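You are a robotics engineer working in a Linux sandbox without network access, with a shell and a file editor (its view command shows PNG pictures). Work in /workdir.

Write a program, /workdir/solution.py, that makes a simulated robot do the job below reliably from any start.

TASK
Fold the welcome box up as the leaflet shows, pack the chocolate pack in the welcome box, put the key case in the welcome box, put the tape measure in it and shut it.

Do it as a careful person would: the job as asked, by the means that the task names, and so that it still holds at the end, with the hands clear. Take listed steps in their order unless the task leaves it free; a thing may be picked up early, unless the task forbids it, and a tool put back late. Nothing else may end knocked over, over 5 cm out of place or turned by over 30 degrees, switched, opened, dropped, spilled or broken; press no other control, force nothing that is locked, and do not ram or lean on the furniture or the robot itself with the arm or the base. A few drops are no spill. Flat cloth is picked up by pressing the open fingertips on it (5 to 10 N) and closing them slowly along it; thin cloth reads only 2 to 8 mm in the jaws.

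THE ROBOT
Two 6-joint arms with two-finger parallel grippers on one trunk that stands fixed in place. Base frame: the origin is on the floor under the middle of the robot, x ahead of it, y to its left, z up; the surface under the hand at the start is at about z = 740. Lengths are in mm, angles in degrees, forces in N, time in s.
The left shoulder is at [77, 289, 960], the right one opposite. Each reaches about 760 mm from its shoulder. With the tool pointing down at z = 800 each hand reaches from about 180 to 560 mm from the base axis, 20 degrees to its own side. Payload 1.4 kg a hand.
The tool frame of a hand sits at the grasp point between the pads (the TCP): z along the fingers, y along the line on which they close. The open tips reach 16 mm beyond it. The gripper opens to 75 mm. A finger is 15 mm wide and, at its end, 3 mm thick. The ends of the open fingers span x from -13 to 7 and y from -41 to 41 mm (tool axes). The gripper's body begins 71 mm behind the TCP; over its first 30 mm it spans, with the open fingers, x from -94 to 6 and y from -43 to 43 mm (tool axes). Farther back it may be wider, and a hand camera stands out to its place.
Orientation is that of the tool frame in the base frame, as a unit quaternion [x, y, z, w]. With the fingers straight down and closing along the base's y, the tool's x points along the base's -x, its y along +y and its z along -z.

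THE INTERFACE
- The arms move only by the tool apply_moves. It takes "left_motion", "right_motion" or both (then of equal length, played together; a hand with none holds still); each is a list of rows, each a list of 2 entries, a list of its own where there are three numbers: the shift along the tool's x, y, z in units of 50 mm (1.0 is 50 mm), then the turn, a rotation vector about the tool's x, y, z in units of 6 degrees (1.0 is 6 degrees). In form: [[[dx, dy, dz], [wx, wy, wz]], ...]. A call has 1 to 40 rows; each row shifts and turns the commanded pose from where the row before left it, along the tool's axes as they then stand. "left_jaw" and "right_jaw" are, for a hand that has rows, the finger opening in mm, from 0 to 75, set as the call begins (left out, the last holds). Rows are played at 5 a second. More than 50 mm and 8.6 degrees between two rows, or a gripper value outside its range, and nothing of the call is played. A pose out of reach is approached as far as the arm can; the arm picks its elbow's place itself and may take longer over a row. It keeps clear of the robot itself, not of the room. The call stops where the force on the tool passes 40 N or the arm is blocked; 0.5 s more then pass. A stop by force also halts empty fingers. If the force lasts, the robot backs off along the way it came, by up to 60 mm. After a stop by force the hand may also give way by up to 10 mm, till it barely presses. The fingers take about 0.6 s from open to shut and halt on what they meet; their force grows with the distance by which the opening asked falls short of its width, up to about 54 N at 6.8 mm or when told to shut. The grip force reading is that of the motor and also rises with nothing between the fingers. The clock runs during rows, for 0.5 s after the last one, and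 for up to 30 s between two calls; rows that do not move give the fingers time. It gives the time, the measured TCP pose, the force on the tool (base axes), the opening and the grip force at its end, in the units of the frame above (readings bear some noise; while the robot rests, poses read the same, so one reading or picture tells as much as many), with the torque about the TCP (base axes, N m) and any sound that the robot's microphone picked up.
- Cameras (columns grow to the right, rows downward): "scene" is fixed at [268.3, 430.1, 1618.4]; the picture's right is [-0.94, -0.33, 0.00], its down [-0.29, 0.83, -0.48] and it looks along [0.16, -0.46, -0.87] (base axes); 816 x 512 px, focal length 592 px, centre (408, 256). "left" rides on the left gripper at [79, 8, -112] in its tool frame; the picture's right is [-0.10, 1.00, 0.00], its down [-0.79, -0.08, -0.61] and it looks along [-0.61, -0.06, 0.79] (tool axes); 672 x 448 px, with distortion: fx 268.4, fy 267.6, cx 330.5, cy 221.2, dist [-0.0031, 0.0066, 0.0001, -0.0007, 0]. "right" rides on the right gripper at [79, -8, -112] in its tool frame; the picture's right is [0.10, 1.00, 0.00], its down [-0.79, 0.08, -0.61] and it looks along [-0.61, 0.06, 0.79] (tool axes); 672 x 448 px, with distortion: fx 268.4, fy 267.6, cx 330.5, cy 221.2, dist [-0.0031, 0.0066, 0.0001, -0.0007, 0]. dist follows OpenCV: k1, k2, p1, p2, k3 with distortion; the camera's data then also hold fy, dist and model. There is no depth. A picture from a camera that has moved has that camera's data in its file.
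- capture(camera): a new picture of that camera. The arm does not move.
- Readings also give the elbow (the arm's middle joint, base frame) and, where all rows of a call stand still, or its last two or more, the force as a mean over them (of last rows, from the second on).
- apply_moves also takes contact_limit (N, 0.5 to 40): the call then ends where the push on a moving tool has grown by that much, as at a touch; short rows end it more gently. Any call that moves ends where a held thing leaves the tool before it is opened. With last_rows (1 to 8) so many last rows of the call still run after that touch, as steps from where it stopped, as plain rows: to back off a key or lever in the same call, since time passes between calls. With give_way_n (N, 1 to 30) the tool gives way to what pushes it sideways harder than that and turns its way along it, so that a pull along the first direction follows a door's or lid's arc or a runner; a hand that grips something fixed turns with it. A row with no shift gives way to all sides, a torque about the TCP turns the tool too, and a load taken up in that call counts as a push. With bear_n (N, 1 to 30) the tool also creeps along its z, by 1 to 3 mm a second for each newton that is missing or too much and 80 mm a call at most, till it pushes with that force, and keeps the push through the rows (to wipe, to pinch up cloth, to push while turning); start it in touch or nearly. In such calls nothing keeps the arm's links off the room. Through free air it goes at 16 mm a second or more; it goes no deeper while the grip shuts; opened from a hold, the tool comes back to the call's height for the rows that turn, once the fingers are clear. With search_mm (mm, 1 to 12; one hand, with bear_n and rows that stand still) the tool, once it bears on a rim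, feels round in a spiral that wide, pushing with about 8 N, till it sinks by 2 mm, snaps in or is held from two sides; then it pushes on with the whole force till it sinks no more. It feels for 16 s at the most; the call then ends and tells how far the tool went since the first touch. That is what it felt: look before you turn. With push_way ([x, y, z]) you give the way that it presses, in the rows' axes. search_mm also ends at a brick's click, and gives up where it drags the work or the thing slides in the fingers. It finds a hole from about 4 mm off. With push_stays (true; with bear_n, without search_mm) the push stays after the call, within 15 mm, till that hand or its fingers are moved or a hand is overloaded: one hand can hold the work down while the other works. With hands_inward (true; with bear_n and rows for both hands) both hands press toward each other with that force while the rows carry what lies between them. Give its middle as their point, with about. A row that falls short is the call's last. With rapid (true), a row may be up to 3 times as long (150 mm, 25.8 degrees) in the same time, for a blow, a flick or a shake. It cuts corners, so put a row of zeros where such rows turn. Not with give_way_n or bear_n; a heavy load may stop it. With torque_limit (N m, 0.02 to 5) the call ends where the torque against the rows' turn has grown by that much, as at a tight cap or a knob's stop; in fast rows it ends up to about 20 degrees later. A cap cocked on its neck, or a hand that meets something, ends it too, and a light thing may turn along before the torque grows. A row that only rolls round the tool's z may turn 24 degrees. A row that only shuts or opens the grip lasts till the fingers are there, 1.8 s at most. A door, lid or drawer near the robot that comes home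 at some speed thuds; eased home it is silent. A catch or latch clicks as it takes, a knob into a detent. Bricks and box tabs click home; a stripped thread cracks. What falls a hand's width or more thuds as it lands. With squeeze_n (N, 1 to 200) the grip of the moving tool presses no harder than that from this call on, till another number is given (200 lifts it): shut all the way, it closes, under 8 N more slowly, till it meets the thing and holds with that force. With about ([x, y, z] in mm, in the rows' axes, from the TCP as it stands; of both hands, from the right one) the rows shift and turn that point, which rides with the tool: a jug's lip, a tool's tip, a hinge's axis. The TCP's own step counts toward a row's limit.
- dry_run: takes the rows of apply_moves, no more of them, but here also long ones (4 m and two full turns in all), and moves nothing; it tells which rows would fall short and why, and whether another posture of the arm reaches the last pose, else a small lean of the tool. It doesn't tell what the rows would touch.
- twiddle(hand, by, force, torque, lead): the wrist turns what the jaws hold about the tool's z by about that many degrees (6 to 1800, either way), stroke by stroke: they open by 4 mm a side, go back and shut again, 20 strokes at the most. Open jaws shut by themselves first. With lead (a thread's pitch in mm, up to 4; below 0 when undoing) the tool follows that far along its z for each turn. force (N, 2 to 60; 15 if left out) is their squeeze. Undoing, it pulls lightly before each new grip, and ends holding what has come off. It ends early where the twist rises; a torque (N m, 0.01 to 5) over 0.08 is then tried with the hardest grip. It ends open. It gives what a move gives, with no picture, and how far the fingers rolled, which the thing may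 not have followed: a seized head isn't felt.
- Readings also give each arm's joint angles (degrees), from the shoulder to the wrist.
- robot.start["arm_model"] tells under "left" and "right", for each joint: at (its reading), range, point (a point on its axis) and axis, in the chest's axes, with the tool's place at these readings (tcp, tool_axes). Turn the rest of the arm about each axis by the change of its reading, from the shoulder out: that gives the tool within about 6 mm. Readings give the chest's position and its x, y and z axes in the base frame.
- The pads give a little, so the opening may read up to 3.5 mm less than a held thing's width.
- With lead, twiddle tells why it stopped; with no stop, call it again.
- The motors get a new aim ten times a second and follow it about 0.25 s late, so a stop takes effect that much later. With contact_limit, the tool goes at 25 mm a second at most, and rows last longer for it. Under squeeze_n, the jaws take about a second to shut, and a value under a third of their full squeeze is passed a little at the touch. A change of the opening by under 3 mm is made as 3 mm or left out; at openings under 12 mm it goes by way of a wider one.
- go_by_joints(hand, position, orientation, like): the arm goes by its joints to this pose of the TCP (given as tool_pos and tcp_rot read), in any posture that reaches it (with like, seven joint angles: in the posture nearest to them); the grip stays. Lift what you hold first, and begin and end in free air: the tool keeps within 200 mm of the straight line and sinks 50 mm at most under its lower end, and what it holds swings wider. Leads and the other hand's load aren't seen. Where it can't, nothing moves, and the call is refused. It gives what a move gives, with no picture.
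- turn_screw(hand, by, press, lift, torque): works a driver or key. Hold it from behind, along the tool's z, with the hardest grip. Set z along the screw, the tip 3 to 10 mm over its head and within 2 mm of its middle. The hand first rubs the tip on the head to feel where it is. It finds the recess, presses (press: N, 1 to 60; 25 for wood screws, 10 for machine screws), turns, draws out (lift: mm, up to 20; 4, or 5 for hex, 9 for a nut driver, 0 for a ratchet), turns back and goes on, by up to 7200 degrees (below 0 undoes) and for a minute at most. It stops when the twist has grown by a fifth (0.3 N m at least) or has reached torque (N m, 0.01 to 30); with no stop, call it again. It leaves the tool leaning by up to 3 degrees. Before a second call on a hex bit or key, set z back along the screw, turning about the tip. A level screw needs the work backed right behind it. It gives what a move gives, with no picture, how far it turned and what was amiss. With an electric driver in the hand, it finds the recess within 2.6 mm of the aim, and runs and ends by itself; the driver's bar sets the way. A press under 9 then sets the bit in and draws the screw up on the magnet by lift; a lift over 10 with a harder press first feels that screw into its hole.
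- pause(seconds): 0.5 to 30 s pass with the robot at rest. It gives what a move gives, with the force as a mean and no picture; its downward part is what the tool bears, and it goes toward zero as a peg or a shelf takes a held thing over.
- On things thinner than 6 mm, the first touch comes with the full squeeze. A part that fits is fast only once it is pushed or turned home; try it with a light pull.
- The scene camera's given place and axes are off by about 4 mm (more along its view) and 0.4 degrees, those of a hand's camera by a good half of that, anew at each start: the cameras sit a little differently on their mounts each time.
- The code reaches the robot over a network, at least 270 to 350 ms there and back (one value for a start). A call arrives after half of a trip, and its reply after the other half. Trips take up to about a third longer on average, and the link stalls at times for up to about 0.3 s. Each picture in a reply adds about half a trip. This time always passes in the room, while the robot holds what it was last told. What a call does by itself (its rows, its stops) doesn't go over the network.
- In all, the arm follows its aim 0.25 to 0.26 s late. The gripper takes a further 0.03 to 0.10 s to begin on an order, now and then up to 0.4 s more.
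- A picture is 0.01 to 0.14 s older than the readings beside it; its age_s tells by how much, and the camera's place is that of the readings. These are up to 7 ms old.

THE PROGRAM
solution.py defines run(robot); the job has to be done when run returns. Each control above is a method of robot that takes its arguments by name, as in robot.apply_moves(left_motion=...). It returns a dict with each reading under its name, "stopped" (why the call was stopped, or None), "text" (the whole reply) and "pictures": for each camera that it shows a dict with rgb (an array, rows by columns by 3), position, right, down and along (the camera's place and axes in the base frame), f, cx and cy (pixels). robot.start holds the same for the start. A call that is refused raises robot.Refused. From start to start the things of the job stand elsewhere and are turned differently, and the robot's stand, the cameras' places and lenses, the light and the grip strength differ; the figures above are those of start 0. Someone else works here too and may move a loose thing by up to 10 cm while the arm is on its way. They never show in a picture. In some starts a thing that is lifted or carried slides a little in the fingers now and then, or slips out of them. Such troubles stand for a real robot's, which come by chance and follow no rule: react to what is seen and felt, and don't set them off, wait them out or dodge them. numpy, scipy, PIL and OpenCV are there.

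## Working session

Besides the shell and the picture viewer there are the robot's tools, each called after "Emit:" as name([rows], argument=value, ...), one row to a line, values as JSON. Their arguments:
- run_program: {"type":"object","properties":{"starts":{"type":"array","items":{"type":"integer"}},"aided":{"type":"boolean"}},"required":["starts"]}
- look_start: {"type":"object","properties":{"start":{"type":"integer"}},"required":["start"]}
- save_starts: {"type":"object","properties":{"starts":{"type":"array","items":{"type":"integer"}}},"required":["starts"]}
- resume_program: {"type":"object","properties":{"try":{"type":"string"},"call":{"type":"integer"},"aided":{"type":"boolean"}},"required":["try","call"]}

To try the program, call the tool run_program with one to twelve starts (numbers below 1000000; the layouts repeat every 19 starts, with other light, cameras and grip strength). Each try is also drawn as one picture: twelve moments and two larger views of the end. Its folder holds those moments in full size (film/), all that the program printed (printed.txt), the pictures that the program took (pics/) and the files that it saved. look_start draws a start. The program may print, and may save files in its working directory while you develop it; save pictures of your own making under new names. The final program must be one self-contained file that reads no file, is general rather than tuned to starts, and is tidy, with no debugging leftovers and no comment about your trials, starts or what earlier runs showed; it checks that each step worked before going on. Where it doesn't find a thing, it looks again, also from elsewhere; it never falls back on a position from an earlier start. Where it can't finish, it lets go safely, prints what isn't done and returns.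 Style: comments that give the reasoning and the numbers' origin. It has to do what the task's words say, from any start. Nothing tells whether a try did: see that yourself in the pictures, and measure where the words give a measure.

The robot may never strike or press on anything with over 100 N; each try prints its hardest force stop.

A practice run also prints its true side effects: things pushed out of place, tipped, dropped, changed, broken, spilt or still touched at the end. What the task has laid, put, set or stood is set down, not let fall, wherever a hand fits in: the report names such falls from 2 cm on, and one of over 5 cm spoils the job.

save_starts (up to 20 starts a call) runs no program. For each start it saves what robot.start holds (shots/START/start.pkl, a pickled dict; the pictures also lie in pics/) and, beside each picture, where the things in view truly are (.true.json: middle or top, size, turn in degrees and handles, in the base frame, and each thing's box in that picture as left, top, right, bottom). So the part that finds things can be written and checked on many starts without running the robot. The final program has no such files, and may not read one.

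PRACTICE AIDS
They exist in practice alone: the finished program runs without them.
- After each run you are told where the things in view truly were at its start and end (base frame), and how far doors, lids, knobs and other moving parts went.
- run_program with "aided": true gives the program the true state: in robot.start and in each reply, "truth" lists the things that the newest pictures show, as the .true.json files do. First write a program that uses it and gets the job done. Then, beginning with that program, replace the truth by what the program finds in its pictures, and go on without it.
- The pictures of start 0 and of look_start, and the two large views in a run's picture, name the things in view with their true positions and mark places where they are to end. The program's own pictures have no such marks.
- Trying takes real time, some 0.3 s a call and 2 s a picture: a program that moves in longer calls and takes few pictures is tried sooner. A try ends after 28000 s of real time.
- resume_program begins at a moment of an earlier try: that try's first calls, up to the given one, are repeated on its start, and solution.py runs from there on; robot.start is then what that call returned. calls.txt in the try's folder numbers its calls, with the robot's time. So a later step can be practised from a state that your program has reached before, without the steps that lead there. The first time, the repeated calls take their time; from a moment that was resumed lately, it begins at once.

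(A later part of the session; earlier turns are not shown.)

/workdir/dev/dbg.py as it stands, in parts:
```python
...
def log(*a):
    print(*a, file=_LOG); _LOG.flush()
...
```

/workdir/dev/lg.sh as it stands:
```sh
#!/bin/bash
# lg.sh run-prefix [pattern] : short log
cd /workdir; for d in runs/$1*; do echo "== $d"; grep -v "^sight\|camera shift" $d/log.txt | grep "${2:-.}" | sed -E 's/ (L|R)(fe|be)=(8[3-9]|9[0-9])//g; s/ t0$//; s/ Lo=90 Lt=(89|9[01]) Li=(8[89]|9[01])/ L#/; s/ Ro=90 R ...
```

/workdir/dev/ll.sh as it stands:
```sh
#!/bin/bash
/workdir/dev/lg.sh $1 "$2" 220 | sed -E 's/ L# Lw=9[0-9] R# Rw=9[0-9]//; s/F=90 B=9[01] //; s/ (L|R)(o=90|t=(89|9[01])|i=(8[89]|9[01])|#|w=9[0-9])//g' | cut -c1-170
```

Emit:
run_program(starts=[3,14,15,17,18,4], aided=true)

```text
start 3: the program ran to its end; ended at 1063 s after 478 calls; force stops 0; side effects: none; picture: runs/095_start3/film.png
truly, at the start (base frame, mm): welcome box middle [471.0, -100.0, 741.0], turned -112.0 degrees; chocolate pack middle [559.0, -461.0, 748.0], turned 159.0 degrees; welcome box inside top [475.0, -101.0, 743.0], turned -112.0 degrees; key case middle [399.0, 314.0, 748.0], turned -151.0 degrees; tape measure middle [472.0, 198.0, 748.0], turned -135.0 degrees; welcome box right front ear middle [338.0, -182.0, 741.0], turned to -0.0 degrees (shut 90.0, open 0.0); welcome box right outer wall middle [418.0, -227.0, 741.0], turned to -0.0 degrees (shut 90.0, open 0.0); welcome box right wall top middle [404.0, -262.0, 741.0], turned to -0.0 degrees (shut 90.0, open 0.0); welcome box front wall middle [385.0, -64.0, 741.0], turned to 0.0 degrees (shut 90.0, open 0.0); welcome box right inner wall middle [390.0, -297.0, 741.0], turned to -0.0 degrees (shut 90.0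, open 0.0); welcome box right back ear middle [508.0, -252.0, 741.0], turned to -0.0 degrees (shut 90.0, open 0.0); welcome box back wall middle [558.0, -136.0, 741.0], turned to -0.0 degrees (shut 90.0, open 0.0); welcome box left front ear middle [434.0, 52.0, 741.0], turned to -0.0 degrees (shut 90.0, open 0.0); welcome box left outer wall middle [524.0, 28.0, 741.0], turned to -0.0 degrees (shut 90.0, open 0.0); welcome box right lid wing middle [598.0, -279.0, 741.0], turned to 0.0 degrees (shut 90.0, open 0.0); welcome box lid middle [642.0, -171.0, 741.0], turned to -0.0 degrees (shut 90.0, open 0.0)
truly, at the end (base frame, mm): welcome box middle [393.0, 12.0, 741.0], turned -90.0 degrees; welcome box right wall top middle [392.0, -88.0, 810.0], turned to 91.6 degrees (shut 90.0, open 0.0); welcome box left wall top middle [393.0, 113.0, 811.0], turned to 90.0 degrees (shut 90.0, open 0.0); welcome box right outer wall middle [392.0, -91.0, 776.0], turned to 89.6 degrees (shut 90.0, open 0.0); welcome box left outer wall middle [393.0, 116.0, 776.0], turned to 89.6 degrees (shut 90.0, open 0.0); welcome box right lid wing middle [394.0, -78.0, 782.0], turned to 93.2 degrees (shut 90.0, open 0.0); welcome box right inner wall middle [392.0, -84.0, 776.0], turned to 87.8 degrees (shut 90.0, open 0.0); welcome box left lid wing middle [395.0, 102.0, 783.0], turned to 94.8 degrees (shut 90.0, open 0.0); welcome box left inner wall middle [393.0, 109.0, 777.0], turned to 89.4 degrees (shut 90.0, open 0.0); welcome box lid middle [393.0, 12.0, 808.0], turned to 91.5 degrees (shut 90.0, open 0.0); welcome box front wall middle [333.0, 13.0, 776.0], turned to 89.4 degrees (shut 90.0, open 0.0); welcome box tuck flap middle [336.0, 13.0, 775.0], turned to 88.1 degrees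 (shut 90.0, open 0.0); welcome box back wall middle [451.0, 12.0, 776.0], turned to 90.8 degrees (shut 90.0, open 0.0)
truly, parts that move: welcome box right front ear turns from 90 (shut) to 0 (open) degrees: -0 at the start, -19.4 to 153 on the way, 89.5 at the end; welcome box right outer wall turns from 90 (shut) to 0 (open) degrees: -0 at the start, -0.4 to 90.4 on the way, 89.6 at the end; welcome box right wall top turns from 90 (shut) to 0 (open) degrees: -0 at the start, -0 to 99.6 on the way, 91.6 at the end; welcome box front wall turns from 90 (shut) to 0 (open) degrees: 0 at the start, 0 to 143.5 on the way, 89.4 at the end; welcome box right inner wall turns from 90 (shut) to 0 (open) degrees: -0 at the start, -6.2 to 108.6 on the way, 87.8 at the end; welcome box right back ear turns from 90 (shut) to 0 (open) degrees: -0 at the start, -25.9 to 142 on the way, 89.5 at the end; welcome box back wall turns from 90 (shut) to 0 (open) degrees: -0 at the start, -0 to 145.8 on the way, 90.8 at the end; welcome box left front ear turns from 90 (shut) to 0 (open) degrees: -0 at the start, -19.4 to 148.6 on the way, 89.5 at the end

start 14: the program ran to its end; ended at 987 s after 454 calls; force stops 1, the hardest at 40 N; side effects: none; picture: runs/095_start14/film.png
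truly, at the start (base frame, mm): welcome box middle [383.0, -38.0, 741.0], turned -79.0 degrees; chocolate pack middle [417.0, -435.0, 748.0], turned -83.0 degrees; welcome box inside top [387.0, -37.0, 743.0], turned -79.0 degrees; key case middle [359.0, 399.0, 748.0], turned 151.0 degrees; tape measure middle [543.0, 257.0, 748.0], turned 81.0 degrees; welcome box left inner wall middle [343.0, 172.0, 741.0], turned to 0.0 degrees (shut 90.0, open 0.0); welcome box left wall top middle [350.0, 135.0, 741.0], turned to 0.0 degrees (shut 90.0, open 0.0); welcome box front wall middle [292.0, -55.0, 741.0], turned to 0.0 degrees (shut 90.0, open 0.0); welcome box left outer wall middle [357.0, 98.0, 741.0], turned to -0.0 degrees (shut 90.0, open 0.0); welcome box left front ear middle [269.0, 69.0, 741.0], turned to -0.0 degrees (shut 90.0, open 0.0); welcome box right front ear middle [317.0, -179.0, 741.0], turned to -0.0 degrees (shut 90.0, open 0.0); welcome box left back ear middle [450.0, 104.0, 741.0], turned to 0.0 degrees (shut 90.0, open 0.0); welcome box right outer wall middle [410.0, -173.0, 741.0], turned to -0.0 degrees (shut 90.0, open 0.0); welcome box right wall top middle [417.0, -210.0, 741.0], turned to 0.0 degrees (shut 90.0, open 0.0); welcome box right inner wall middle [424.0, -247.0, 741.0], turned to 0.0 degrees (shut 90.0, open 0.0); welcome box back wall middle [475.0, -20.0, 741.0], turned to -0.0 degrees (shut 90.0, open 0.0)
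truly, at the end (base frame, mm): welcome box middle [404.0, 15.0, 741.0], turned -94.0 degrees; welcome box right wall top middle [397.0, -85.0, 811.0], turned to 88.7 degrees (shut 90.0, open 0.0); welcome box left wall top middle [411.0, 115.0, 811.0], turned to 90.1 degrees (shut 90.0, open 0.0); welcome box right outer wall middle [397.0, -88.0, 776.0], turned to 89.6 degrees (shut 90.0, open 0.0); welcome box right lid wing middle [399.0, -74.0, 783.0], turned to 96.1 degrees (shut 90.0, open 0.0); welcome box right inner wall middle [397.0, -81.0, 777.0], turned to 90.7 degrees (shut 90.0, open 0.0); welcome box left outer wall middle [411.0, 118.0, 776.0], turned to 89.6 degrees (shut 90.0, open 0.0); welcome box left inner wall middle [411.0, 111.0, 777.0], turned to 89.3 degrees (shut 90.0, open 0.0); welcome box lid middle [404.0, 15.0, 808.0], turned to 91.3 degrees (shut 90.0, open 0.0); welcome box front wall middle [345.0, 19.0, 776.0], turned to 89.3 degrees (shut 90.0, open 0.0); welcome box tuck flap middle [348.0, 19.0, 775.0], turned to 88.3 degrees (shut 90.0, open 0.0); welcome box back wall middle [462.0, 11.0, 776.0], turned to 91.0 degrees (shut 90.0, open 0.0)
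truly, parts that move: welcome box left inner wall turns from 90 (shut) to 0 (open) degrees: 0 at the start, -6.5 to 109.8 on the way, 89.3 at the end; welcome box left wall top turns from 90 (shut) to 0 (open) degrees: 0 at the start, 0 to 94.2 on the way, 90.1 at the end; welcome box front wall turns from 90 (shut) to 0 (open) degrees: 0 at the start, 0 to 143.7 on the way, 89.3 at the end; welcome box left outer wall turns from 90 (shut) to 0 (open) degrees: -0 at the start, -0 to 90.4 on the way, 89.6 at the end; welcome box left front ear turns from 90 (shut) to 0 (open) degrees: -0 at the start, -19.9 to 151.2 on the way, 89.5 at the end; welcome box right front ear turns from 90 (shut) to 0 (open) degrees: -0 at the start, -19.9 to 152.5 on the way, 89.5 at the end; welcome box left back ear turns from 90 (shut) to 0 (open) degrees: 0 at the start, -25.1 to 142 on the way, 89.5 at the end; welcome box right outer wall turns from 90 (shut) to 0 (open) degrees: -0 at the start, -0 to 90.4 on the way, 89.6 at the end

start 15: the program ran to its end; ended at 1357 s after 631 calls; force stops 0; side effects: none; picture: runs/095_start15/film.png
truly, at the start (base frame, mm): welcome box middle [391.0, -114.0, 741.0], turned -115.0 degrees; chocolate pack middle [373.0, -454.0, 748.0], turned -47.0 degrees; welcome box inside top [394.0, -116.0, 743.0], turned -115.0 degrees; key case middle [467.0, 248.0, 748.0], turned -39.0 degrees; tape measure middle [526.0, 130.0, 748.0], turned 97.0 degrees; welcome box left front ear middle [359.0, 39.0, 741.0], turned to -0.0 degrees (shut 90.0, open 0.0); welcome box left wall top middle [464.0, 46.0, 741.0], turned to 0.0 degrees (shut 90.0, open 0.0); welcome box left outer wall middle [448.0, 11.0, 741.0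], turned to -0.0 degrees (shut 90.0, open 0.0); welcome box right front ear middle [254.0, -191.0, 741.0], turned to -0.0 degrees (shut 90.0, open 0.0); welcome box left inner wall middle [479.0, 80.0, 741.0], turned to 0.0 degrees (shut 90.0, open 0.0); welcome box front wall middle [306.0, -76.0, 741.0], turned to 0.0 degrees (shut 90.0, open 0.0); welcome box right outer wall middle [333.0, -240.0, 741.0], turned to -0.0 degrees (shut 90.0, open 0.0); welcome box right wall top middle [318.0, -274.0, 741.0], turned to 0.0 degrees (shut 90.0, open 0.0); welcome box right inner wall middle [302.0, -308.0, 741.0], turned to 0.0 degrees (shut 90.0, open 0.0); welcome box right back ear middle [422.0, -267.0, 741.0], turned to 0.0 degrees (shut 90.0, open 0.0); welcome box back wall middle [476.0, -153.0, 741.0], turned to -0.0 degrees (shut 90.0, open 0.0)
truly, at the end (base frame, mm): welcome box middle [415.0, 0.0, 741.0], turned -92.0 degrees; welcome box left wall top middle [419.0, 100.0, 810.0], turned to 90.5 degrees (shut 90.0, open 0.0); welcome box right wall top middle [411.0, -101.0, 810.0], turned to 91.5 degrees (shut 90.0, open 0.0); welcome box left outer wall middle [419.0, 103.0, 776.0], turned to 89.6 degrees (shut 90.0, open 0.0); welcome box left lid wing middle [419.0, 89.0, 783.0], turned to 94.8 degrees (shut 90.0, open 0.0); welcome box left inner wall middle [419.0, 96.0, 776.0], turned to 89.0 degrees (shut 90.0, open 0.0); welcome box right outer wall middle [411.0, -104.0, 776.0], turned to 89.6 degrees (shut 90.0, open 0.0); welcome box right lid wing middle [412.0, -91.0, 782.0], turned to 93.5 degrees (shut 90.0, open 0.0); welcome box right inner wall middle [411.0, -97.0, 776.0], turned to 87.9 degrees (shut 90.0, open 0.0); welcome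 box lid middle [415.0, 0.0, 808.0], turned to 91.2 degrees (shut 90.0, open 0.0); welcome box front wall middle [355.0, 2.0, 776.0], turned to 89.3 degrees (shut 90.0, open 0.0); welcome box back wall middle [473.0, -3.0, 776.0], turned to 91.1 degrees (shut 90.0, open 0.0)
truly, parts that move: welcome box left front ear turns from 90 (shut) to 0 (open) degrees: -0 at the start, -17.6 to 147.9 on the way, 89.5 at the end; welcome box left wall top turns from 90 (shut) to 0 (open) degrees: 0 at the start, 0 to 90.8 on the way, 90.5 at the end; welcome box left outer wall turns from 90 (shut) to 0 (open) degrees: -0 at the start, -0 to 90.5 on the way, 89.6 at the end; welcome box right front ear turns from 90 (shut) to 0 (open) degrees: -0 at the start, -17.6 to 154 on the way, 89.5 at the end; welcome box left inner wall turns from 90 (shut) to 0 (open) degrees: 0 at the start, -5.4 to 110.9 on the way, 89 at the end; welcome box front wall turns from 90 (shut) to 0 (open) degrees: 0 at the start, 0 to 142.8 on the way, 89.3 at the end; welcome box right outer wall turns from 90 (shut) to 0 (open) degrees: -0 at the start, -0 to 90.4 on the way, 89.6 at the end; welcome box right wall top turns from 90 (shut) to 0 (open) degrees: 0 at the start, 0 to 99.6 on the way, 91.5 at the end

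start 17: the program ran to its end; ended at 1006 s after 451 calls; force stops 0; side effects: none; picture: runs/095_start17/film.png
truly, at the start (base frame, mm): welcome box middle [402.0, -53.0, 741.0], turned -117.0 degrees; chocolate pack middle [491.0, -393.0, 748.0], turned 3.0 degrees; welcome box inside top [405.0, -55.0, 743.0], turned -117.0 degrees; key case middle [288.0, 214.0, 748.0], turned 101.0 degrees; tape measure middle [464.0, 333.0, 748.0], turned -91.0 degrees; welcome box right front ear middle [262.0, -124.0, 741.0], turned to -0.0 degrees (shut 90.0, open 0.0); welcome box left front ear middle [376.0, 101.0, 741.0], turned to -0.0 degrees (shut 90.0, open 0.0); welcome box right outer wall middle [339.0, -176.0, 741.0], turned to -0.0 degrees (shut 90.0, open 0.0); welcome box right wall top middle [322.0, -210.0, 741.0], turned to 0.0 degrees (shut 90.0, open 0.0); welcome box front wall middle [318.0, -11.0, 741.0], turned to 0.0 degrees (shut 90.0, open 0.0); welcome box right inner wall middle [305.0, -243.0, 741.0], turned to 0.0 degrees (shut 90.0, open 0.0); welcome box right back ear middle [427.0, -207.0, 741.0], turned to 0.0 degrees (shut 90.0, open 0.0); welcome box left outer wall middle [464.0, 70.0, 741.0], turned to -0.0 degrees (shut 90.0, open 0.0); welcome box left wall top middle [481.0, 104.0, 741.0], turned to 0.0 degrees (shut 90.0, open 0.0); welcome box left inner wall middle [498.0, 137.0, 741.0], turned to 0.0 degrees (shut 90.0, open 0.0); welcome box back wall middle [485.0, -95.0, 741.0], turned to -0.0 degrees (shut 90.0, open 0.0)
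truly, at the end (base frame, mm): welcome box middle [407.0, 4.0, 741.0], turned -92.0 degrees; welcome box left wall top middle [410.0, 104.0, 811.0], turned to 90.1 degrees (shut 90.0, open 0.0); welcome box right wall top middle [403.0, -97.0, 810.0], turned to 91.2 degrees (shut 90.0, open 0.0); welcome box left outer wall middle [410.0, 107.0, 776.0], turned to 89.6 degrees (shut 90.0, open 0.0); welcome box right outer wall middle [403.0, -100.0, 776.0], turned to 89.6 degrees (shut 90.0, open 0.0); welcome box left inner wall middle [410.0, 100.0, 777.0], turned to 89.3 degrees (shut 90.0, open 0.0); welcome box right lid wing middle [405.0, -87.0, 783.0], turned to 94.0 degrees (shut 90.0, open 0.0); welcome box right inner wall middle [403.0, -93.0, 776.0], turned to 88.2 degrees (shut 90.0, open 0.0); welcome box lid middle [407.0, 3.0, 808.0], turned to 91.2 degrees (shut 90.0, open 0.0); welcome box front wall middle [347.0, 5.0, 776.0], turned to 89.3 degrees (shut 90.0, open 0.0); welcome box back wall middle [465.0, 2.0, 776.0], turned to 91.1 degrees (shut 90.0, open 0.0)
truly, parts that move: welcome box right front ear turns from 90 (shut) to 0 (open) degrees: -0 at the start, -11.3 to 150.8 on the way, 89.5 at the end; welcome box left front ear turns from 90 (shut) to 0 (open) degrees: -0 at the start, -11.3 to 151.5 on the way, 89.5 at the end; welcome box right outer wall turns from 90 (shut) to 0 (open) degrees: -0 at the start, -0 to 90.4 on the way, 89.6 at the end; welcome box right wall top turns from 90 (shut) to 0 (open) degrees: 0 at the start, 0 to 99.7 on the way, 91.2 at the end; welcome box front wall turns from 90 (shut) to 0 (open) degrees: 0 at the start, 0 to 140.4 on the way, 89.3 at the end; welcome box right inner wall turns from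 90 (shut) to 0 (open) degrees: 0 at the start, -7.1 to 99.2 on the way, 88.2 at the end; welcome box right back ear turns from 90 (shut) to 0 (open) degrees: 0 at the start, -24.9 to 144.1 on the way, 89.5 at the end; welcome box left outer wall turns from 90 (shut) to 0 (open) degrees: -0 at the start, -0 to 90.4 on the way, 89.6 at the end

start 18: the program ran to its end; ended at 1015 s after 475 calls; force stops 0; side effects: none; picture: runs/095_start18/film.png
truly, at the start (base frame, mm): welcome box middle [370.0, 1.0, 741.0], turned -63.0 degrees; chocolate pack middle [333.0, -336.0, 748.0], turned 11.0 degrees; welcome box inside top [374.0, 2.0, 743.0], turned -63.0 degrees; key case middle [310.0, 341.0, 748.0], turned -13.0 degrees; tape measure middle [522.0, 310.0, 748.0], turned 135.0 degrees; welcome box front wall middle [287.0, -42.0, 741.0], turned to 0.0 degrees (shut 90.0, open 0.0); welcome box right front ear middle [345.0, -154.0, 741.0], turned to -0.0 degrees (shut 90.0, open 0.0); welcome box left front ear middle [231.0, 71.0, 741.0], turned to -0.0 degrees (shut 90.0, open 0.0); welcome box left inner wall middle [273.0, 190.0, 741.0], turned to 0.0 degrees (shut 90.0, open 0.0); welcome box left wall top middle [290.0, 157.0, 741.0], turned to 0.0 degrees (shut 90.0, open 0.0); welcome box left outer wall middle [307.0, 124.0, 741.0], turned to -0.0 degrees (shut 90.0, open 0.0); welcome box right outer wall middle [433.0, -122.0, 741.0], turned to -0.0 degrees (shut 90.0, open 0.0); welcome box left back ear middle [395.0, 155.0, 741.0], turned to 0.0 degrees (shut 90.0, open 0.0); welcome box right wall top middle [450.0, -156.0, 741.0], turned to 0.0 degrees (shut 90.0, open 0.0); welcome box back wall middle [453.0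, 43.0, 741.0], turned to -0.0 degrees (shut 90.0, open 0.0); welcome box right inner wall middle [467.0, -189.0, 741.0], turned to 0.0 degrees (shut 90.0, open 0.0)
truly, at the end (base frame, mm): welcome box middle [409.0, -4.0, 741.0], turned -91.0 degrees; welcome box left wall top middle [412.0, 97.0, 810.0], turned to 91.1 degrees (shut 90.0, open 0.0); welcome box right wall top middle [407.0, -104.0, 810.0], turned to 90.5 degrees (shut 90.0, open 0.0); welcome box left outer wall middle [412.0, 100.0, 776.0], turned to 89.6 degrees (shut 90.0, open 0.0); welcome box right outer wall middle [407.0, -107.0, 776.0], turned to 89.6 degrees (shut 90.0, open 0.0); welcome box left inner wall middle [411.0, 93.0, 776.0], turned to 88.3 degrees (shut 90.0, open 0.0); welcome box right lid wing middle [409.0, -94.0, 783.0], turned to 94.5 degrees (shut 90.0, open 0.0); welcome box right inner wall middle [407.0, -100.0, 776.0], turned to 88.9 degrees (shut 90.0, open 0.0); welcome box lid middle [410.0, -4.0, 808.0], turned to 91.3 degrees (shut 90.0, open 0.0); welcome box front wall middle [350.0, -2.0, 776.0], turned to 89.3 degrees (shut 90.0, open 0.0); welcome box back wall middle [468.0, -5.0, 776.0], turned to 91.0 degrees (shut 90.0, open 0.0)
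truly, parts that move: welcome box front wall turns from 90 (shut) to 0 (open) degrees: 0 at the start, 0 to 143.8 on the way, 89.3 at the end; welcome box right front ear turns from 90 (shut) to 0 (open) degrees: -0 at the start, -20.2 to 155 on the way, 89.5 at the end; welcome box left front ear turns from 90 (shut) to 0 (open) degrees: -0 at the start, -20.2 to 150.6 on the way, 89.5 at the end; welcome box left inner wall turns from 90 (shut) to 0 (open) degrees: 0 at the start, -5.3 to 109.4 on the way, 88.3 at the end; welcome box left wall top turns from 90 (shut) to 0 (open) degrees: 0 at the start, -0.1 to 98.6 on the way, 91.1 at the end; welcome box left outer wall turns from 90 (shut) to 0 (open) degrees: -0 at the start, -0 to 90.4 on the way, 89.6 at the end; welcome box right outer wall turns from 90 (shut) to 0 (open) degrees: -0 at the start, -0 to 90.4 on the way, 89.6 at the end; welcome box left back ear turns from 90 (shut) to 0 (open) degrees: 0 at the start, -27.9 to 147.3 on the way, 89.5 at the end

start 4: the program ran to its end; ended at 1406 s after 638 calls; force stops 0; side effects: none; picture: runs/095_start4/film.png
truly, at the start (base frame, mm): welcome box middle [330.0, 34.0, 741.0], turned -86.0 degrees; chocolate pack middle [320.0, -344.0, 748.0], turned 159.0 degrees; welcome box inside top [334.0, 35.0, 743.0], turned -86.0 degrees; key case middle [581.0, 428.0, 748.0], turned -20.0 degrees; tape measure middle [587.0, 266.0, 748.0], turned -149.0 degrees; welcome box right front ear middle [247.0, -98.0, 741.0], turned to -0.0 degrees (shut 90.0, open 0.0); welcome box front wall middle [237.0, 28.0, 741.0], turned to -0.0 degrees (shut 90.0, open 0.0); welcome box right outer wall middle [340.0, -103.0, 741.0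], turned to -0.0 degrees (shut 90.0, open 0.0); welcome box right wall top middle [343.0, -141.0, 741.0], turned to 0.0 degrees (shut 90.0, open 0.0); welcome box right inner wall middle [345.0, -178.0, 741.0], turned to 0.0 degrees (shut 90.0, open 0.0); welcome box right back ear middle [431.0, -85.0, 741.0], turned to 0.0 degrees (shut 90.0, open 0.0); welcome box back wall middle [423.0, 41.0, 741.0], turned to -0.0 degrees (shut 90.0, open 0.0); welcome box left front ear middle [229.0, 154.0, 741.0], turned to -0.0 degrees (shut 90.0, open 0.0); welcome box left outer wall middle [320.0, 172.0, 741.0], turned to -0.0 degrees (shut 90.0, open 0.0); welcome box left back ear middle [413.0, 167.0, 741.0], turned to 0.0 degrees (shut 90.0, open 0.0); welcome box right lid wing middle [524.0, -70.0, 741.0], turned to 0.0 degrees (shut 90.0, open 0.0)
truly, at the end (base frame, mm): welcome box middle [387.0, -3.0, 741.0], turned -90.0 degrees; welcome box right wall top middle [387.0, -103.0, 810.0], turned to 90.9 degrees (shut 90.0, open 0.0); welcome box left wall top middle [387.0, 97.0, 811.0], turned to 90.0 degrees (shut 90.0, open 0.0); welcome box right outer wall middle [387.0, -106.0, 776.0], turned to 89.6 degrees (shut 90.0, open 0.0); welcome box right lid wing middle [388.0, -93.0, 783.0], turned to 93.9 degrees (shut 90.0, open 0.0); welcome box left outer wall middle [387.0, 101.0, 776.0], turned to 89.6 degrees (shut 90.0, open 0.0); welcome box right inner wall middle [387.0, -99.0, 776.0], turned to 88.5 degrees (shut 90.0, open 0.0); welcome box left inner wall middle [387.0, 94.0, 777.0], turned to 89.4 degrees (shut 90.0, open 0.0); welcome box lid middle [387.0, -3.0, 808.0], turned to 91.5 degrees (shut 90.0, open 0.0); welcome box front wall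 middle [327.0, -3.0, 776.0], turned to 89.4 degrees (shut 90.0, open 0.0); welcome box tuck flap middle [330.0, -3.0, 775.0], turned to 88.1 degrees (shut 90.0, open 0.0); welcome box back wall middle [445.0, -3.0, 776.0], turned to 90.8 degrees (shut 90.0, open 0.0)
truly, parts that move: welcome box right front ear turns from 90 (shut) to 0 (open) degrees: -0 at the start, -11.5 to 152.8 on the way, 89.5 at the end; welcome box front wall turns from 90 (shut) to 0 (open) degrees: -0 at the start, -0 to 140.5 on the way, 89.4 at the end; welcome box right outer wall turns from 90 (shut) to 0 (open) degrees: -0 at the start, -0 to 90.4 on the way, 89.6 at the end; welcome box right wall top turns from 90 (shut) to 0 (open) degrees: 0 at the start, 0 to 99.7 on the way, 90.9 at the end; welcome box right inner wall turns from 90 (shut) to 0 (open) degrees: 0 at the start, -7.3 to 110.3 on the way, 88.5 at the end; welcome box right back ear turns from 90 (shut) to 0 (open) degrees: 0 at the start, -27.9 to 144.9 on the way, 89.5 at the end; welcome box back wall turns from 90 (shut) to 0 (open) degrees: -0 at the start, -0 to 147.1 on the way, 90.8 at the end; welcome box left front ear turns from 90 (shut) to 0 (open) degrees: -0 at the start, -11.5 to 151.5 on the way, 89.5 at the end
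packing the tape measure: stopped in row 1 (left hand): the held thing left the tool; the commanded pose is now the measured one; looking again
```

```bash
cd /workdir; cat > dev/steps.sh <<'E'
#!/bin/bash
cd /workdir; for d in runs/$1*; do echo "$d: $(grep '^>>' $d/log.txt | uniq -c | awk '$1>1' | sed 's/>> //; s/^ *//' | tr '\n' ';') squeezes $(grep -c squeezed $d/log.txt)"; done
E
chmod +x dev/steps.sh; dev/steps.sh 095; for s in 15 4; do dev/lg.sh 095_start$s "thrust L\|thrust R\|roll 150\|rolling\|upright\|click\|raised\|seen.*?" 150 | sed -n '/upright/,$p' | head -24; done
```

```text
runs/095_start14: 2 setting the box straight; squeezes 5
runs/095_start15: 2 setting the box straight; squeezes 23
runs/095_start17: 2 setting the box straight; squeezes 3
runs/095_start18: 2 setting the box straight; squeezes 4
runs/095_start3: 2 setting the box straight;2 shutting the lid; squeezes 4
runs/095_start4: 2 setting the box straight;2 packing the tape measure;2 shutting the lid; squeezes 25
>> setting the walls upright
#217 upright L (-60,55,46) d(-1,3,-5) F(-0.4,0.3,-3.8) R (43,-110,112) d(-6,2,-2) F(0.2,-0.9,0.9) | F=90 B=90 lid=4 Rw=23 box 409,-1 y-1
>> rolling the left side wall
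#235 thrust L (-3,224,2) d(1,-5,-0) F(0.5,-5.8,1.3) H(0,-4,19) | F=85 B=83 box 409,2 y-1
#255 roll 150 L (25,89,26) d(-9,1,-7) F(0.5,-0.6,-0.9) H(0,0,20) | F=85 B=84 Lo=89 Lt=88 Li=66 box 409,3 y-1
#307 seen 4v q0.93? err (1.7,-0.4,-0.8) Lbe-11 Lt-12 Li-15 Rt+3 Ri-4 | lid=-1 tuck=-2 Lo=90 Lt=69 Li=109 Rw=10 box 410,2 y-2
>> setting the walls upright
#313 upright L (44,110,115) d(-3,-2,1) F(2.1,-1.2,-1.9) R (-60,-53,45) d(-2,-1,-7) F(-0.8,-2.1,-1.7) | F=91 lid=7 Lo=52 Lt=47 Li=65 Lw=22 box 409,-3,7
>> rolling the left side wall
#330 raised L (-7,85,85) d(-3,-2,1) F(0.2,-2.0,-0.4) H(0,-1,19) | F=84 B=83 Lo=90 Lt=47 Li=65 Lw=9 box 410,-5 y-2
#335 roll 150 L (22,88,22) d(-12,0,-11) F(0.4,-0.0,-0.3) H(0,-1,20) | F=84 B=83 Lo=88 Lt=68 Li=88 Lw=9 box 411,-5 y-3
#386 seen 4v q0.93? err (1.7,-0.1,-0.3) Lbe-12 Lt-12 Li-15 | lid=1 tuck=-1 Lo=90 Lt=69 Li=109 Lw=9 Rw=10 box 411,-5 y-3
>> setting the walls upright
#392 upright L (41,110,115) d(-2,-1,1) F(1.2,-0.8,-1.2) R (-59,-53,48) d(-1,-1,-3) F(-0.5,-1.2,-3.2) | F=90 lid=7 Lo=51 Lt=50 Li=67 Lw=23 box 412,-6 y
>> rolling the left side wall
#409 raised L (-8,85,84) d(-4,-2,0) F(0.3,-1.8,0.2) H(-1,0,19) | F=85 B=83 Lo=90 Lt=49 Li=65 Lw=11 box 411,-8 y-2
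#414 roll 150 L (20,88,22) d(-14,0,-11) F(2.1,-0.5,-2.9) H(0,0,20) | F=85 B=84 Lo=88 Lt=68 Li=88 Lw=11 box 412,-8 y-3
   #425 ['heard: click, click']
>> rolling the right side wall
#460 thrust R (-4,-225,2) d(0,3,-1) F(0.0,6.4,-0.6) H(-2,2,18) | F=88 B=88 L# box 412,-8 y-3
#480 roll 150 R (24,-90,26) d(-10,-2,-7) F(1.4,0.8,-2.2) H(0,0,17) | F=88 L# Ro=90 Rt=100 Ri=54 box 413,-9 y-3
   #484 ['heard: click, click']
>> setting the walls upright
#192 upright L (-58,51,49) d(1,-1,-2) F(-0.4,2.0,-2.3) R (49,-112,114) d(-5,1,-1) F(2.3,1.7,-1.5) | F=91 B=92 lid=-4 Rw=23 box 399,5 y1
>> rolling the left side wall
#210 thrust L (-6,225,3) d(-2,-3,0) F(0.4,-6.3,0.0) H(1,-2,16) | F=84 B=86 box 396,9 y0
#230 roll 150 L (24,90,24) d(-10,2,-9) F(2.6,-1.1,-4.5) H(0,0,17) | F=85 B=86 Lo=90 Lt=95 Li=60 box 395,9 y0
>> setting the walls upright
#288 upright L (47,109,115) d(-5,-3,0) F(1.5,-0.6,-1.8) R (-60,-53,48) d(-2,-1,-3) F(-0.5,-1.5,-3.2) | F=91 lid=-1 Lo=52 Lt=50 Li=63 Lw=23 box 395,3 y
>> rolling the left side wall
#305 raised L (-5,85,85) d(-1,-1,1) F(-0.1,-2.2,-0.3) H(-1,0,19) | F=84 B=86 Lo=90 Lt=50 Li=63 Lw=9 box 391,-1 y0
#310 roll 150 L (22,88,23) d(-12,0,-10) F(0.2,-0.1,-0.1) H(0,0,17) | F=84 B=86 Lo=88 Lt=71 Li=85 Lw=9 box 391,-2 y0
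#360 seen 4v q0.93? err (-1.0,-0.7,-0.1) Lbe-10 Lt-13 Li-14 | lid=-6 tuck=-1 Lo=90 Lt=69 Li=109 Lw=9 Rw=9 box 393,-3 y0
>> setting the walls upright
#366 upright L (47,110,116) d(-2,-2,1) F(0.6,-0.0,-0.6) R (-58,-53,49) d(0,-1,-3) F(-0.4,-0.2,-4.6) | F=90 lid=-1 Lo=90 Lt=70 Li=108 Lw=24 box 391,-4 
#376 seen 4v q0.93? err (-0.5,-0.9,-0.7) Lfe+4 Lbe-7 Lt-15 Li-13 | lid=-6 tuck=-1 Lo=90 Lt=70 Li=108 Lw=10 Rw=9 box 390,-7 y1
>> rolling the left side wall
#383 raised L (-5,85,87) d(-1,-1,3) F(0.9,-3.9,-1.8) H(0,1,18) | F=84 B=89 Lo=90 Lt=69 Li=109 Lw=10 box 390,-7 y1
#388 roll 150 L (22,90,22) d(-12,1,-11) F(0.4,-0.3,0.2) H(1,1,17) | F=84 B=86 Lo=88 Lt=71 Li=85 Lw=10 box 390,-7 y1
   #400 ['heard: click, click']
>> rolling the right side wall
#435 thrust R (-5,-226,2) d(-1,3,-0) F(0.5,5.9,2.7) H(-2,5,22) | F=88 B=88 L# box 392,-8 y0
#455 roll 150 R (22,-91,25) d(-12,-3,-8) F(1.1,0.7,-1.4) H(-2,2,21) | F=88 L# Ro=90 Rt=100 Ri=54 box 392,-9 y0
   #469 ['heard: click, click']
#627 seen 4v q0.93? err (0.2,-0.7,-0.1) Lw+6 Rw+6 | F=89 B=91 lid=70 tuck=104 L# Lw=92 Ro=90 Rt=91 Rw=94 box 387,-3 y0
```

```bash
cd /workdir; for s in 4 15; do dev/lg.sh 095_start$s "squeezed\|click\|rolling\|pressed" 150 | sed -E 's/ Lo=90//; s/ box.*//; s/ Lw=[0-9]+//; s/ H\([^)]*\)//' | head -32; done
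```

```text
== runs/095_start4
>> rolling the left side wall
#239 squeezed 0 8.5 53 L (33,98,21) d(-1,-1,0) F(-0.5,0.3,0.9) | F=84 B=85 Lt=70 Li=110
#242 squeezed 10 10.0 37 L (34,99,21) d(0,0,3) F(-0.8,0.5,-4.2) | F=84 B=85 Lt=69 Li=110
#245 squeezed 12 9.5 25 L (34,99,21) d(0,0,3) F(0.3,0.2,-7.2) | F=84 B=85 Lt=69 Li=110
#248 squeezed 16 9.5 25 L (34,100,21) d(0,1,3) F(0.6,0.3,-10.6) | F=84 B=85 Lt=69 Li=110
#251 squeezed 16 9.0 23 L (35,101,21) d(1,2,3) F(-0.2,0.4,-9.5) | F=84 B=85 Lt=71 Li=109
#254 squeezed 20 10.5 4 L (34,101,21) d(0,2,3) F(1.2,0.2,-13.9) | F=84 B=85 Lt=69 Li=110
#257 squeezed 0 8.8 34 L (35,98,22) d(1,-1,1) F(0.4,0.1,-1.6) | F=84 B=85 Lt=70 Li=110
#260 squeezed 20 10.0 13 L (33,100,21) d(-1,1,3) F(0.8,0.4,-12.5) | F=84 B=85 Lt=69 Li=110
#263 squeezed 24 10.5 12 L (31,103,16) d(-3,4,-2) F(0.9,0.5,-14.8) | F=84 B=85 Lt=69 Li=110
#266 squeezed 24 10.5 8 L (31,104,16) d(-3,5,-2) F(0.7,0.5,-14.7) | F=84 B=85 Lt=69 Li=110
#268 pressed L (30,103,15) d(-4,4,-3) F(0.5,0.7,-15.3) | F=84 B=85 Lt=70 Li=109
#270 pressed L (30,102,15) d(-4,3,-3) F(0.6,0.8,-15.5) | F=84 B=85 Lt=70 Li=109
>> rolling the left side wall
#317 squeezed 0 9.2 5 L (34,100,22) d(0,1,1) F(0.4,-0.1,-1.4) | F=84 B=86 Lt=70 Li=110
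#320 squeezed 10 10.0 8 L (33,100,21) d(-1,1,3) F(1.1,-0.0,-7.0) | F=84 B=86 Lt=69 Li=110
#323 squeezed 12 10.0 9 L (34,101,21) d(0,2,3) F(1.7,-0.1,-9.4) | F=84 B=86 Lt=69 Li=110
#326 squeezed 16 10.5 3 L (34,102,21) d(0,3,3) F(1.1,-0.0,-10.9) | F=84 B=86 Lt=69 Li=110
#329 squeezed 16 10.2 6 L (34,102,21) d(0,3,3) F(0.9,-0.0,-10.4) | F=84 B=86 Lt=69 Li=110
#332 squeezed 20 10.5 7 L (34,103,21) d(0,4,3) F(1.8,-0.1,-14.2) | F=84 B=86 Lt=69 Li=110
#335 squeezed 0 9.0 15 L (34,99,22) d(0,0,1) F(0.0,-0.0,-0.6) | F=84 B=86 Lt=70 Li=110
#338 squeezed 20 10.0 24 L (34,102,20) d(0,3,2) F(-0.0,0.5,-11.5) | F=84 B=85 Lt=69 Li=109
#341 squeezed 24 10.5 11 L (31,105,16) d(-3,6,-2) F(-0.1,0.5,-13.2) | F=84 B=85 Lt=69 Li=109
#344 squeezed 24 10.8 9 L (31,105,16) d(-3,6,-2) F(0.7,0.3,-14.6) | F=84 B=85 Lt=69 Li=110
#346 pressed L (30,106,15) d(-4,7,-3) F(-0.4,0.7,-14.1) | F=84 B=85 Lt=70 Li=109
#348 pressed L (31,104,15) d(-3,5,-3) F(0.7,0.6,-16.1) | F=83 B=85 Lt=70 Li=109
>> rolling the left side wall
#396 squeezed 0 9.2 6 L (33,100,22) d(-1,1,1) F(-0.5,0.1,0.6) | F=84 B=86 Lt=70 Li=110
#399 squeezed 10 9.2 4 L (33,101,20) d(-1,2,2) F(0.2,0.1,-6.0) | F=84 B=86 Lt=78 Li=102
   #400 ['heard: click, click']
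#401 pressed L (29,106,13) d(-5,7,-5) F(-0.8,0.9,-13.4) | F=88 B=88 L#
== runs/095_start15
>> rolling the left side wall
#264 squeezed 0 8.4 50 L (34,98,24) d(0,-1,3) F(0.5,-0.0,-0.7) | F=85 B=83 Lt=69 Li=111
#267 squeezed 10 10.6 9 L (31,97,19) d(-3,-2,1) F(0.7,0.6,-7.0) | F=85 B=83 Lt=69 Li=109
#270 squeezed 12 10.4 15 L (31,97,19) d(-3,-2,1) F(0.7,0.7,-7.9) | F=85 B=83 Lt=69 Li=109
#273 squeezed 16 10.5 9 L (31,97,18) d(-3,-2,0) F(0.1,1.1,-9.7) | F=85 B=83 Lt=69 Li=109
#276 squeezed 16 9.7 22 L (31,97,18) d(-3,-2,-0) F(-0.4,1.2,-8.9) | F=85 B=83 Lt=69 Li=110
#279 squeezed 20 10.4 6 L (29,98,16) d(-5,-1,-2) F(0.6,1.1,-12.0) | F=85 B=83 Lt=69 Li=110
#282 squeezed 0 9.0 12 L (33,98,22) d(-1,-1,1) F(-0.3,0.4,-0.1) | F=85 B=83 Lt=69 Li=111
#285 squeezed 20 9.9 21 L (29,98,16) d(-5,-1,-2) F(-0.2,1.3,-10.4) | F=85 B=83 Lt=69 Li=110
#288 squeezed 24 10.8 5 L (26,99,14) d(-8,0,-4) F(1.6,1.1,-15.4) | F=85 B=83 Lt=69 Li=110
#291 squeezed 24 10.6 6 L (26,99,14) d(-8,0,-4) F(1.1,1.2,-14.6) | F=85 B=83 Lt=69 Li=110
#293 pressed L (25,99,12) d(-9,0,-6) F(0.8,1.4,-15.3) | F=85 B=83 Lt=70 Li=109
#295 pressed L (25,98,11) d(-9,-1,-7) F(0.8,1.6,-15.0) | F=85 B=83 Lt=70 Li=109
>> rolling the left side wall
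#343 squeezed 0 9.1 8 L (33,99,22) d(-1,0,1) F(-0.3,0.2,0.3) | F=84 B=83 Lt=69 Li=111
#346 squeezed 10 9.9 8 L (32,98,19) d(-2,-1,1) F(0.0,0.5,-5.2) | F=84 B=83 Lt=69 Li=110
#349 squeezed 12 9.9 10 L (32,98,18) d(-2,-1,0) F(-0.2,0.7,-5.8) | F=84 B=83 Lt=69 Li=110
#352 squeezed 16 10.4 2 L (31,98,17) d(-3,-1,-1) F(-0.3,0.9,-7.8) | F=84 B=83 Lt=69 Li=110
#355 squeezed 16 10.4 8 L (31,98,17) d(-3,-1,-1) F(0.2,0.7,-8.5) | F=84 B=83 Lt=69 Li=110
#358 squeezed 20 10.1 8 L (30,99,16) d(-4,0,-2) F(-0.0,1.0,-10.6) | F=84 B=83 Lt=69 Li=110
#361 squeezed 0 9.0 15 L (34,99,22) d(0,0,1) F(-1.0,0.2,1.3) | F=84 B=83 Lt=69 Li=111
#364 squeezed 20 9.7 20 L (30,99,16) d(-4,0,-2) F(-1.4,1.3,-8.9) | F=83 B=83 Lt=69 Li=110
#367 squeezed 24 10.4 6 L (27,100,13) d(-7,1,-5) F(0.0,1.2,-13.1) | F=83 B=83 Lt=69 Li=110
#370 squeezed 24 10.1 9 L (27,100,13) d(-7,1,-5) F(-0.3,1.3,-12.9) | F=83 B=83 Lt=69 Li=110
#372 pressed L (26,100,10) d(-8,1,-8) F(0.1,1.5,-14.7) | F=83 B=83 Lt=70 Li=109
#374 pressed L (26,98,11) d(-8,-1,-7) F(-0.9,1.9,-13.4) | F=83 B=83 Lt=70 Li=109
>> rolling the left side wall
#421 squeezed 0 9.2 7 L (33,99,21) d(-1,0,0) F(-1.9,0.6,2.8) | F=85 B=83 Lt=70 Li=110
#424 squeezed 10 9.4 5 L (31,99,18) d(-3,0,-0) F(0.1,0.5,-5.0) | F=85 B=83 Lt=79 Li=101
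   #425 ['heard: click, click']
#426 pressed L (25,99,10) d(-9,0,-8) F(0.4,1.5,-14.8) | F=88 B=88 L#
```

```bash
cd /workdir; cat dev/p/30_blank.py | sed -n 1,50p; for s in 3 4; do dev/ll.sh 095_start$s . | sed -n '/shutting/,$p' | cut -c1-150; done
```

```text
# ---------------------------------------------------------------- the box's panels

# Each panel of the blank: its parent, a point and the direction of its crease (turning about it folds the panel up),
# and its outline, all in the box's frame with the blank flat. Measured from rectified pictures and fitted to 0.3 mm.
# An outline point marked True begins a cut edge that shows against the table.
def _left_panels():
    return {
        "front ear": ("front", (0, 100), (1, 0), [(-62.5, 100, False), (-62.5, 154.7, True), (-110, 154.7, True),
                                                  (-122.7, 131, True), (-125.9, 100, False)]),
        "back ear": ("back", (0, 100), (1, 0), [(125.9, 100, True), (122.7, 131, True), (110, 154.7, True),
                                                (62.5, 154.7, False), (62.5, 100, False)]),
        "outer": ("floor", (0, 103), (1, 0), [(60, 103, False), (60, 157, True), (60, 172.5, False), (-60, 172.5, True),
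                                              (-60, 157, False), (-60, 103, False)]),
        "top": ("outer", (0, 172.5), (1, 0), [(56, 172.5, False), (56, 179.2, False), (-56, 179.2, False),
                                              (-56, 172.5, False)]),
        "inner": ("top", (0, 179.2), (1, 0), [(55.6, 179.2, True), (53, 245.5, True), (42, 245.5, False), (20, 245.5, True),
                                              (-20, 245.5, False), (-42, 245.5, True), (-53, 245.5, True),
                                              (-55.6, 179.2, False)]),
        "wing": ("lid", (0, 92.5), (1, 0), [(235.3, 92.5, True), (214.4, 152.1, True), (177.4, 152.1, True),
                                            (166, 143.4, True), (155, 134.6, True), (140.2, 119, True), (132.5, 104, False),
                                            (131, 92.5, False)]),
    }


PANELS = {
    "floor": (None, None, None, [(59.3, -103, False), (59.3, 103, False), (-59.3, 103, False), (-59.3, -103, False)]),
    "front": ("floor", (-59.3, 0), (0, 1), [(-59.3, -100, False), (-59.3, 100, False), (-127.5, 100, True), (-127.5, 11, False),
                                            (-118, 5, False), (-118, -5, False), (-127.5, -11, True), (-127.5, -100, False)]),
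    "back": ("floor", (59.3, 0), (0, -1), [(127.8, -100, False), (127.8, 100, False), (59.3, 100, False), (59.3, -100, False)]),
    "lid": ("back", (127.8, 0), (0, -1), [(241.5, -92.5, False), (241.5, 92.5, False), (127.8, 92.5, False),
                                          (127.8, -92.5, False)]),
    "tuck": ("lid", (241.5, 0), (0, -1), [(241.5, -87.6, True), (282.4, -87.6, True), (291, -86, True), (298, -81.4, True),
                                          (302.7, -74.4, True), (304.5, -66, True), (304.5, 66, True), (302.7, 74.4, True),
                                          (298, 81.4, True), (291, 86, True), (282.4, 87.6, True), (241.5, 87.6, False)]),
}
for _name, (_parent, _point, _axis, _line) in _left_panels().items():
    _own = _parent in ("outer", "top")
    PANELS["left " + _name] = ("left " * _own + _parent, _point, _axis, _line)
    # Mirrored and run through backwards, so that every outline goes anticlockwise.
    PANELS["right " + _name] = ("right " * _own + _parent, (0, -_point[1]), (-1, 0),
                                [(x, -y, _line[i - 1][2]) for i, (x, y, _) in reversed(list(enumerate(_line)))])
CREASES = [name for name in PANELS if name != "floor"]
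HALF_DEPTH, HALF_WIDTH, WALL = 59.3, 103.0, 68.5     # from the floor's middle to its creases; the walls' height
LID, TUCK = 113.7, 63.0                              # from crease to crease or end
SIDE_FLAP = 142.5                                    # outer wall, top and inner wall together


def panel_poses(angles):
>> shutting the lid
in l=53 t=109 r=35 off=1 | rear d=53 off=0 | tilt 1  F(2.8,0.5,-4.6) R(-0.5,0.3,-0.4) box (2,0,-1)
50 l=57 t=119 r=36 off=2 | rear d=52 off=1 | tilt 10  F(2.5,0.4,-4.7) R(-0.9,0.3,-0.2) box (2,0,-1)
56 l=59 t=117 r=38 off=4 | rear d=48 off=0 | tilt 16  F(2.2,-0.3,-4.1) R(-0.3,0.3,-0.4) box (3,0,-1)
62 l=65 t=116 r=39 off=4 | rear d=48 off=0 | tilt 22  F(2.6,-1.1,-5.3) R(0.1,0.1,-0.3) box (3,0,-1)
open l=65 t=106 r=44 off=6 | rear d=45 off=-1 | tilt 22  F(-0.1,-1.0,-4.1) R(1.0,0.3,-0.4) box (-2,3,0)
open l=62 t=106 r=41 off=17 | rear d=50 off=-1 | tilt 10  F(-1.3,-0.7,-2.9) R(1.1,0.4,-0.4) box (-2,3,0)
flap [     0.  -4587.  -8333. -11289.] [-6.  0. -3.]
#457 down L (-24,-6,90) d(24,-7,8) F(-2.5,1.6,-2.1) | F=89 B=91 lid=69 tuck=104 Rt=92 box 395,12 y0
#461 left L (-44,1,151) d(4,0,1) F(-0.2,-0.7,-0.7) | F=89 B=91 lid=74 tuck=102 Rt=92 box 393,12 y0
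#467 seen 4v q0.91 err (-1.7,0.5,0.3) Lw+7 Rw+5 | lid=74 tuck=102 Rt=92 box 393,12 y0
>> shutting the lid
#470 down L (-48,5,77) d(0,5,-4) F(-0.3,-0.7,-4.3) | F=89 B=91 lid=91 tuck=88 Rt=92 box 393,12 y0
#474 left L (-47,0,151) d(2,0,1) F(-0.2,-0.4,-1.1) | F=89 B=91 lid=92 tuck=88 Rt=92 box 393,12 y0
#477 seen 2v q0.97 err (-0.7,0.5,0.5) lid-3 Lw+7 Rw+5 | lid=92 tuck=88 Rt=92 box 393,12 y0
end F=89 lid=92 Rt=92 box 393,12 y0 t0 t 1063.0
>> shutting the lid
in l=50 t=111 r=36 off=1 | rear d=53 off=2 | tilt 2  F(2.9,0.1,-5.3) R(-1.7,-0.3,0.4) box (0,1,0)
50 l=56 t=121 r=37 off=3 | rear d=52 off=2 | tilt 10  F(2.5,1.0,-4.5) R(-2.0,-0.5,0.5) box (0,2,-1)
56 l=59 t=120 r=38 off=3 | rear d=50 off=2 | tilt 16  F(2.4,-0.2,-4.0) R(-1.6,-0.5,0.4) box (0,2,-1)
62 l=64 t=119 r=39 off=4 | rear d=49 off=1 | tilt 22  F(2.9,-0.7,-4.2) R(-1.6,-0.6,0.5) box (0,2,-1)
open l=63 t=113 r=47 off=6 | rear d=50 off=-1 | tilt 22  F(0.4,-2.0,-5.8) R(0.1,-0.2,-0.0) box (-8,5,-1)
open l=62 t=106 r=42 off=14 | rear d=53 off=-1 | tilt 10  F(-1.2,-0.3,-1.6) R(0.1,-0.2,-0.0) box (-8,5,-1)
flap [     0.  -6507. -10120. -13012.] [-6.  -3.  -7.5]
#617 down L (-27,-2,91) d(21,-2,10) F(-2.4,0.3,-3.7) | F=89 lid=69 tuck=104 box 388,-2 y0
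#621 left L (-45,3,150) d(3,2,0) F(-0.3,-1.0,-0.9) | F=89 lid=70 tuck=104 box 387,-3 y0
#627 seen 4v q0.93? err (0.2,-0.7,-0.1) Lw+6 Rw+6 | F=89 B=91 lid=70 tuck=104 box 387,-3 y0
>> shutting the lid
#630 down L (-42,5,78) d(6,4,-4) F(-0.9,0.2,-2.1) | F=89 B=91 lid=91 tuck=88 box 387,-3 y0
#634 left L (-47,2,152) d(1,1,2) F(0.1,-1.3,-1.6) | F=89 B=91 lid=92 tuck=88 box 387,-3 y0
#637 seen 2v q0.99 err (1.3,0.1,-0.3) lid-3 Lw+6 Rw+6 | F=89 lid=92 tuck=88 box 387,-3 y0
end F=89 lid=92 tuck=88 box 387,-3 y0 t0 t 1405.6
```

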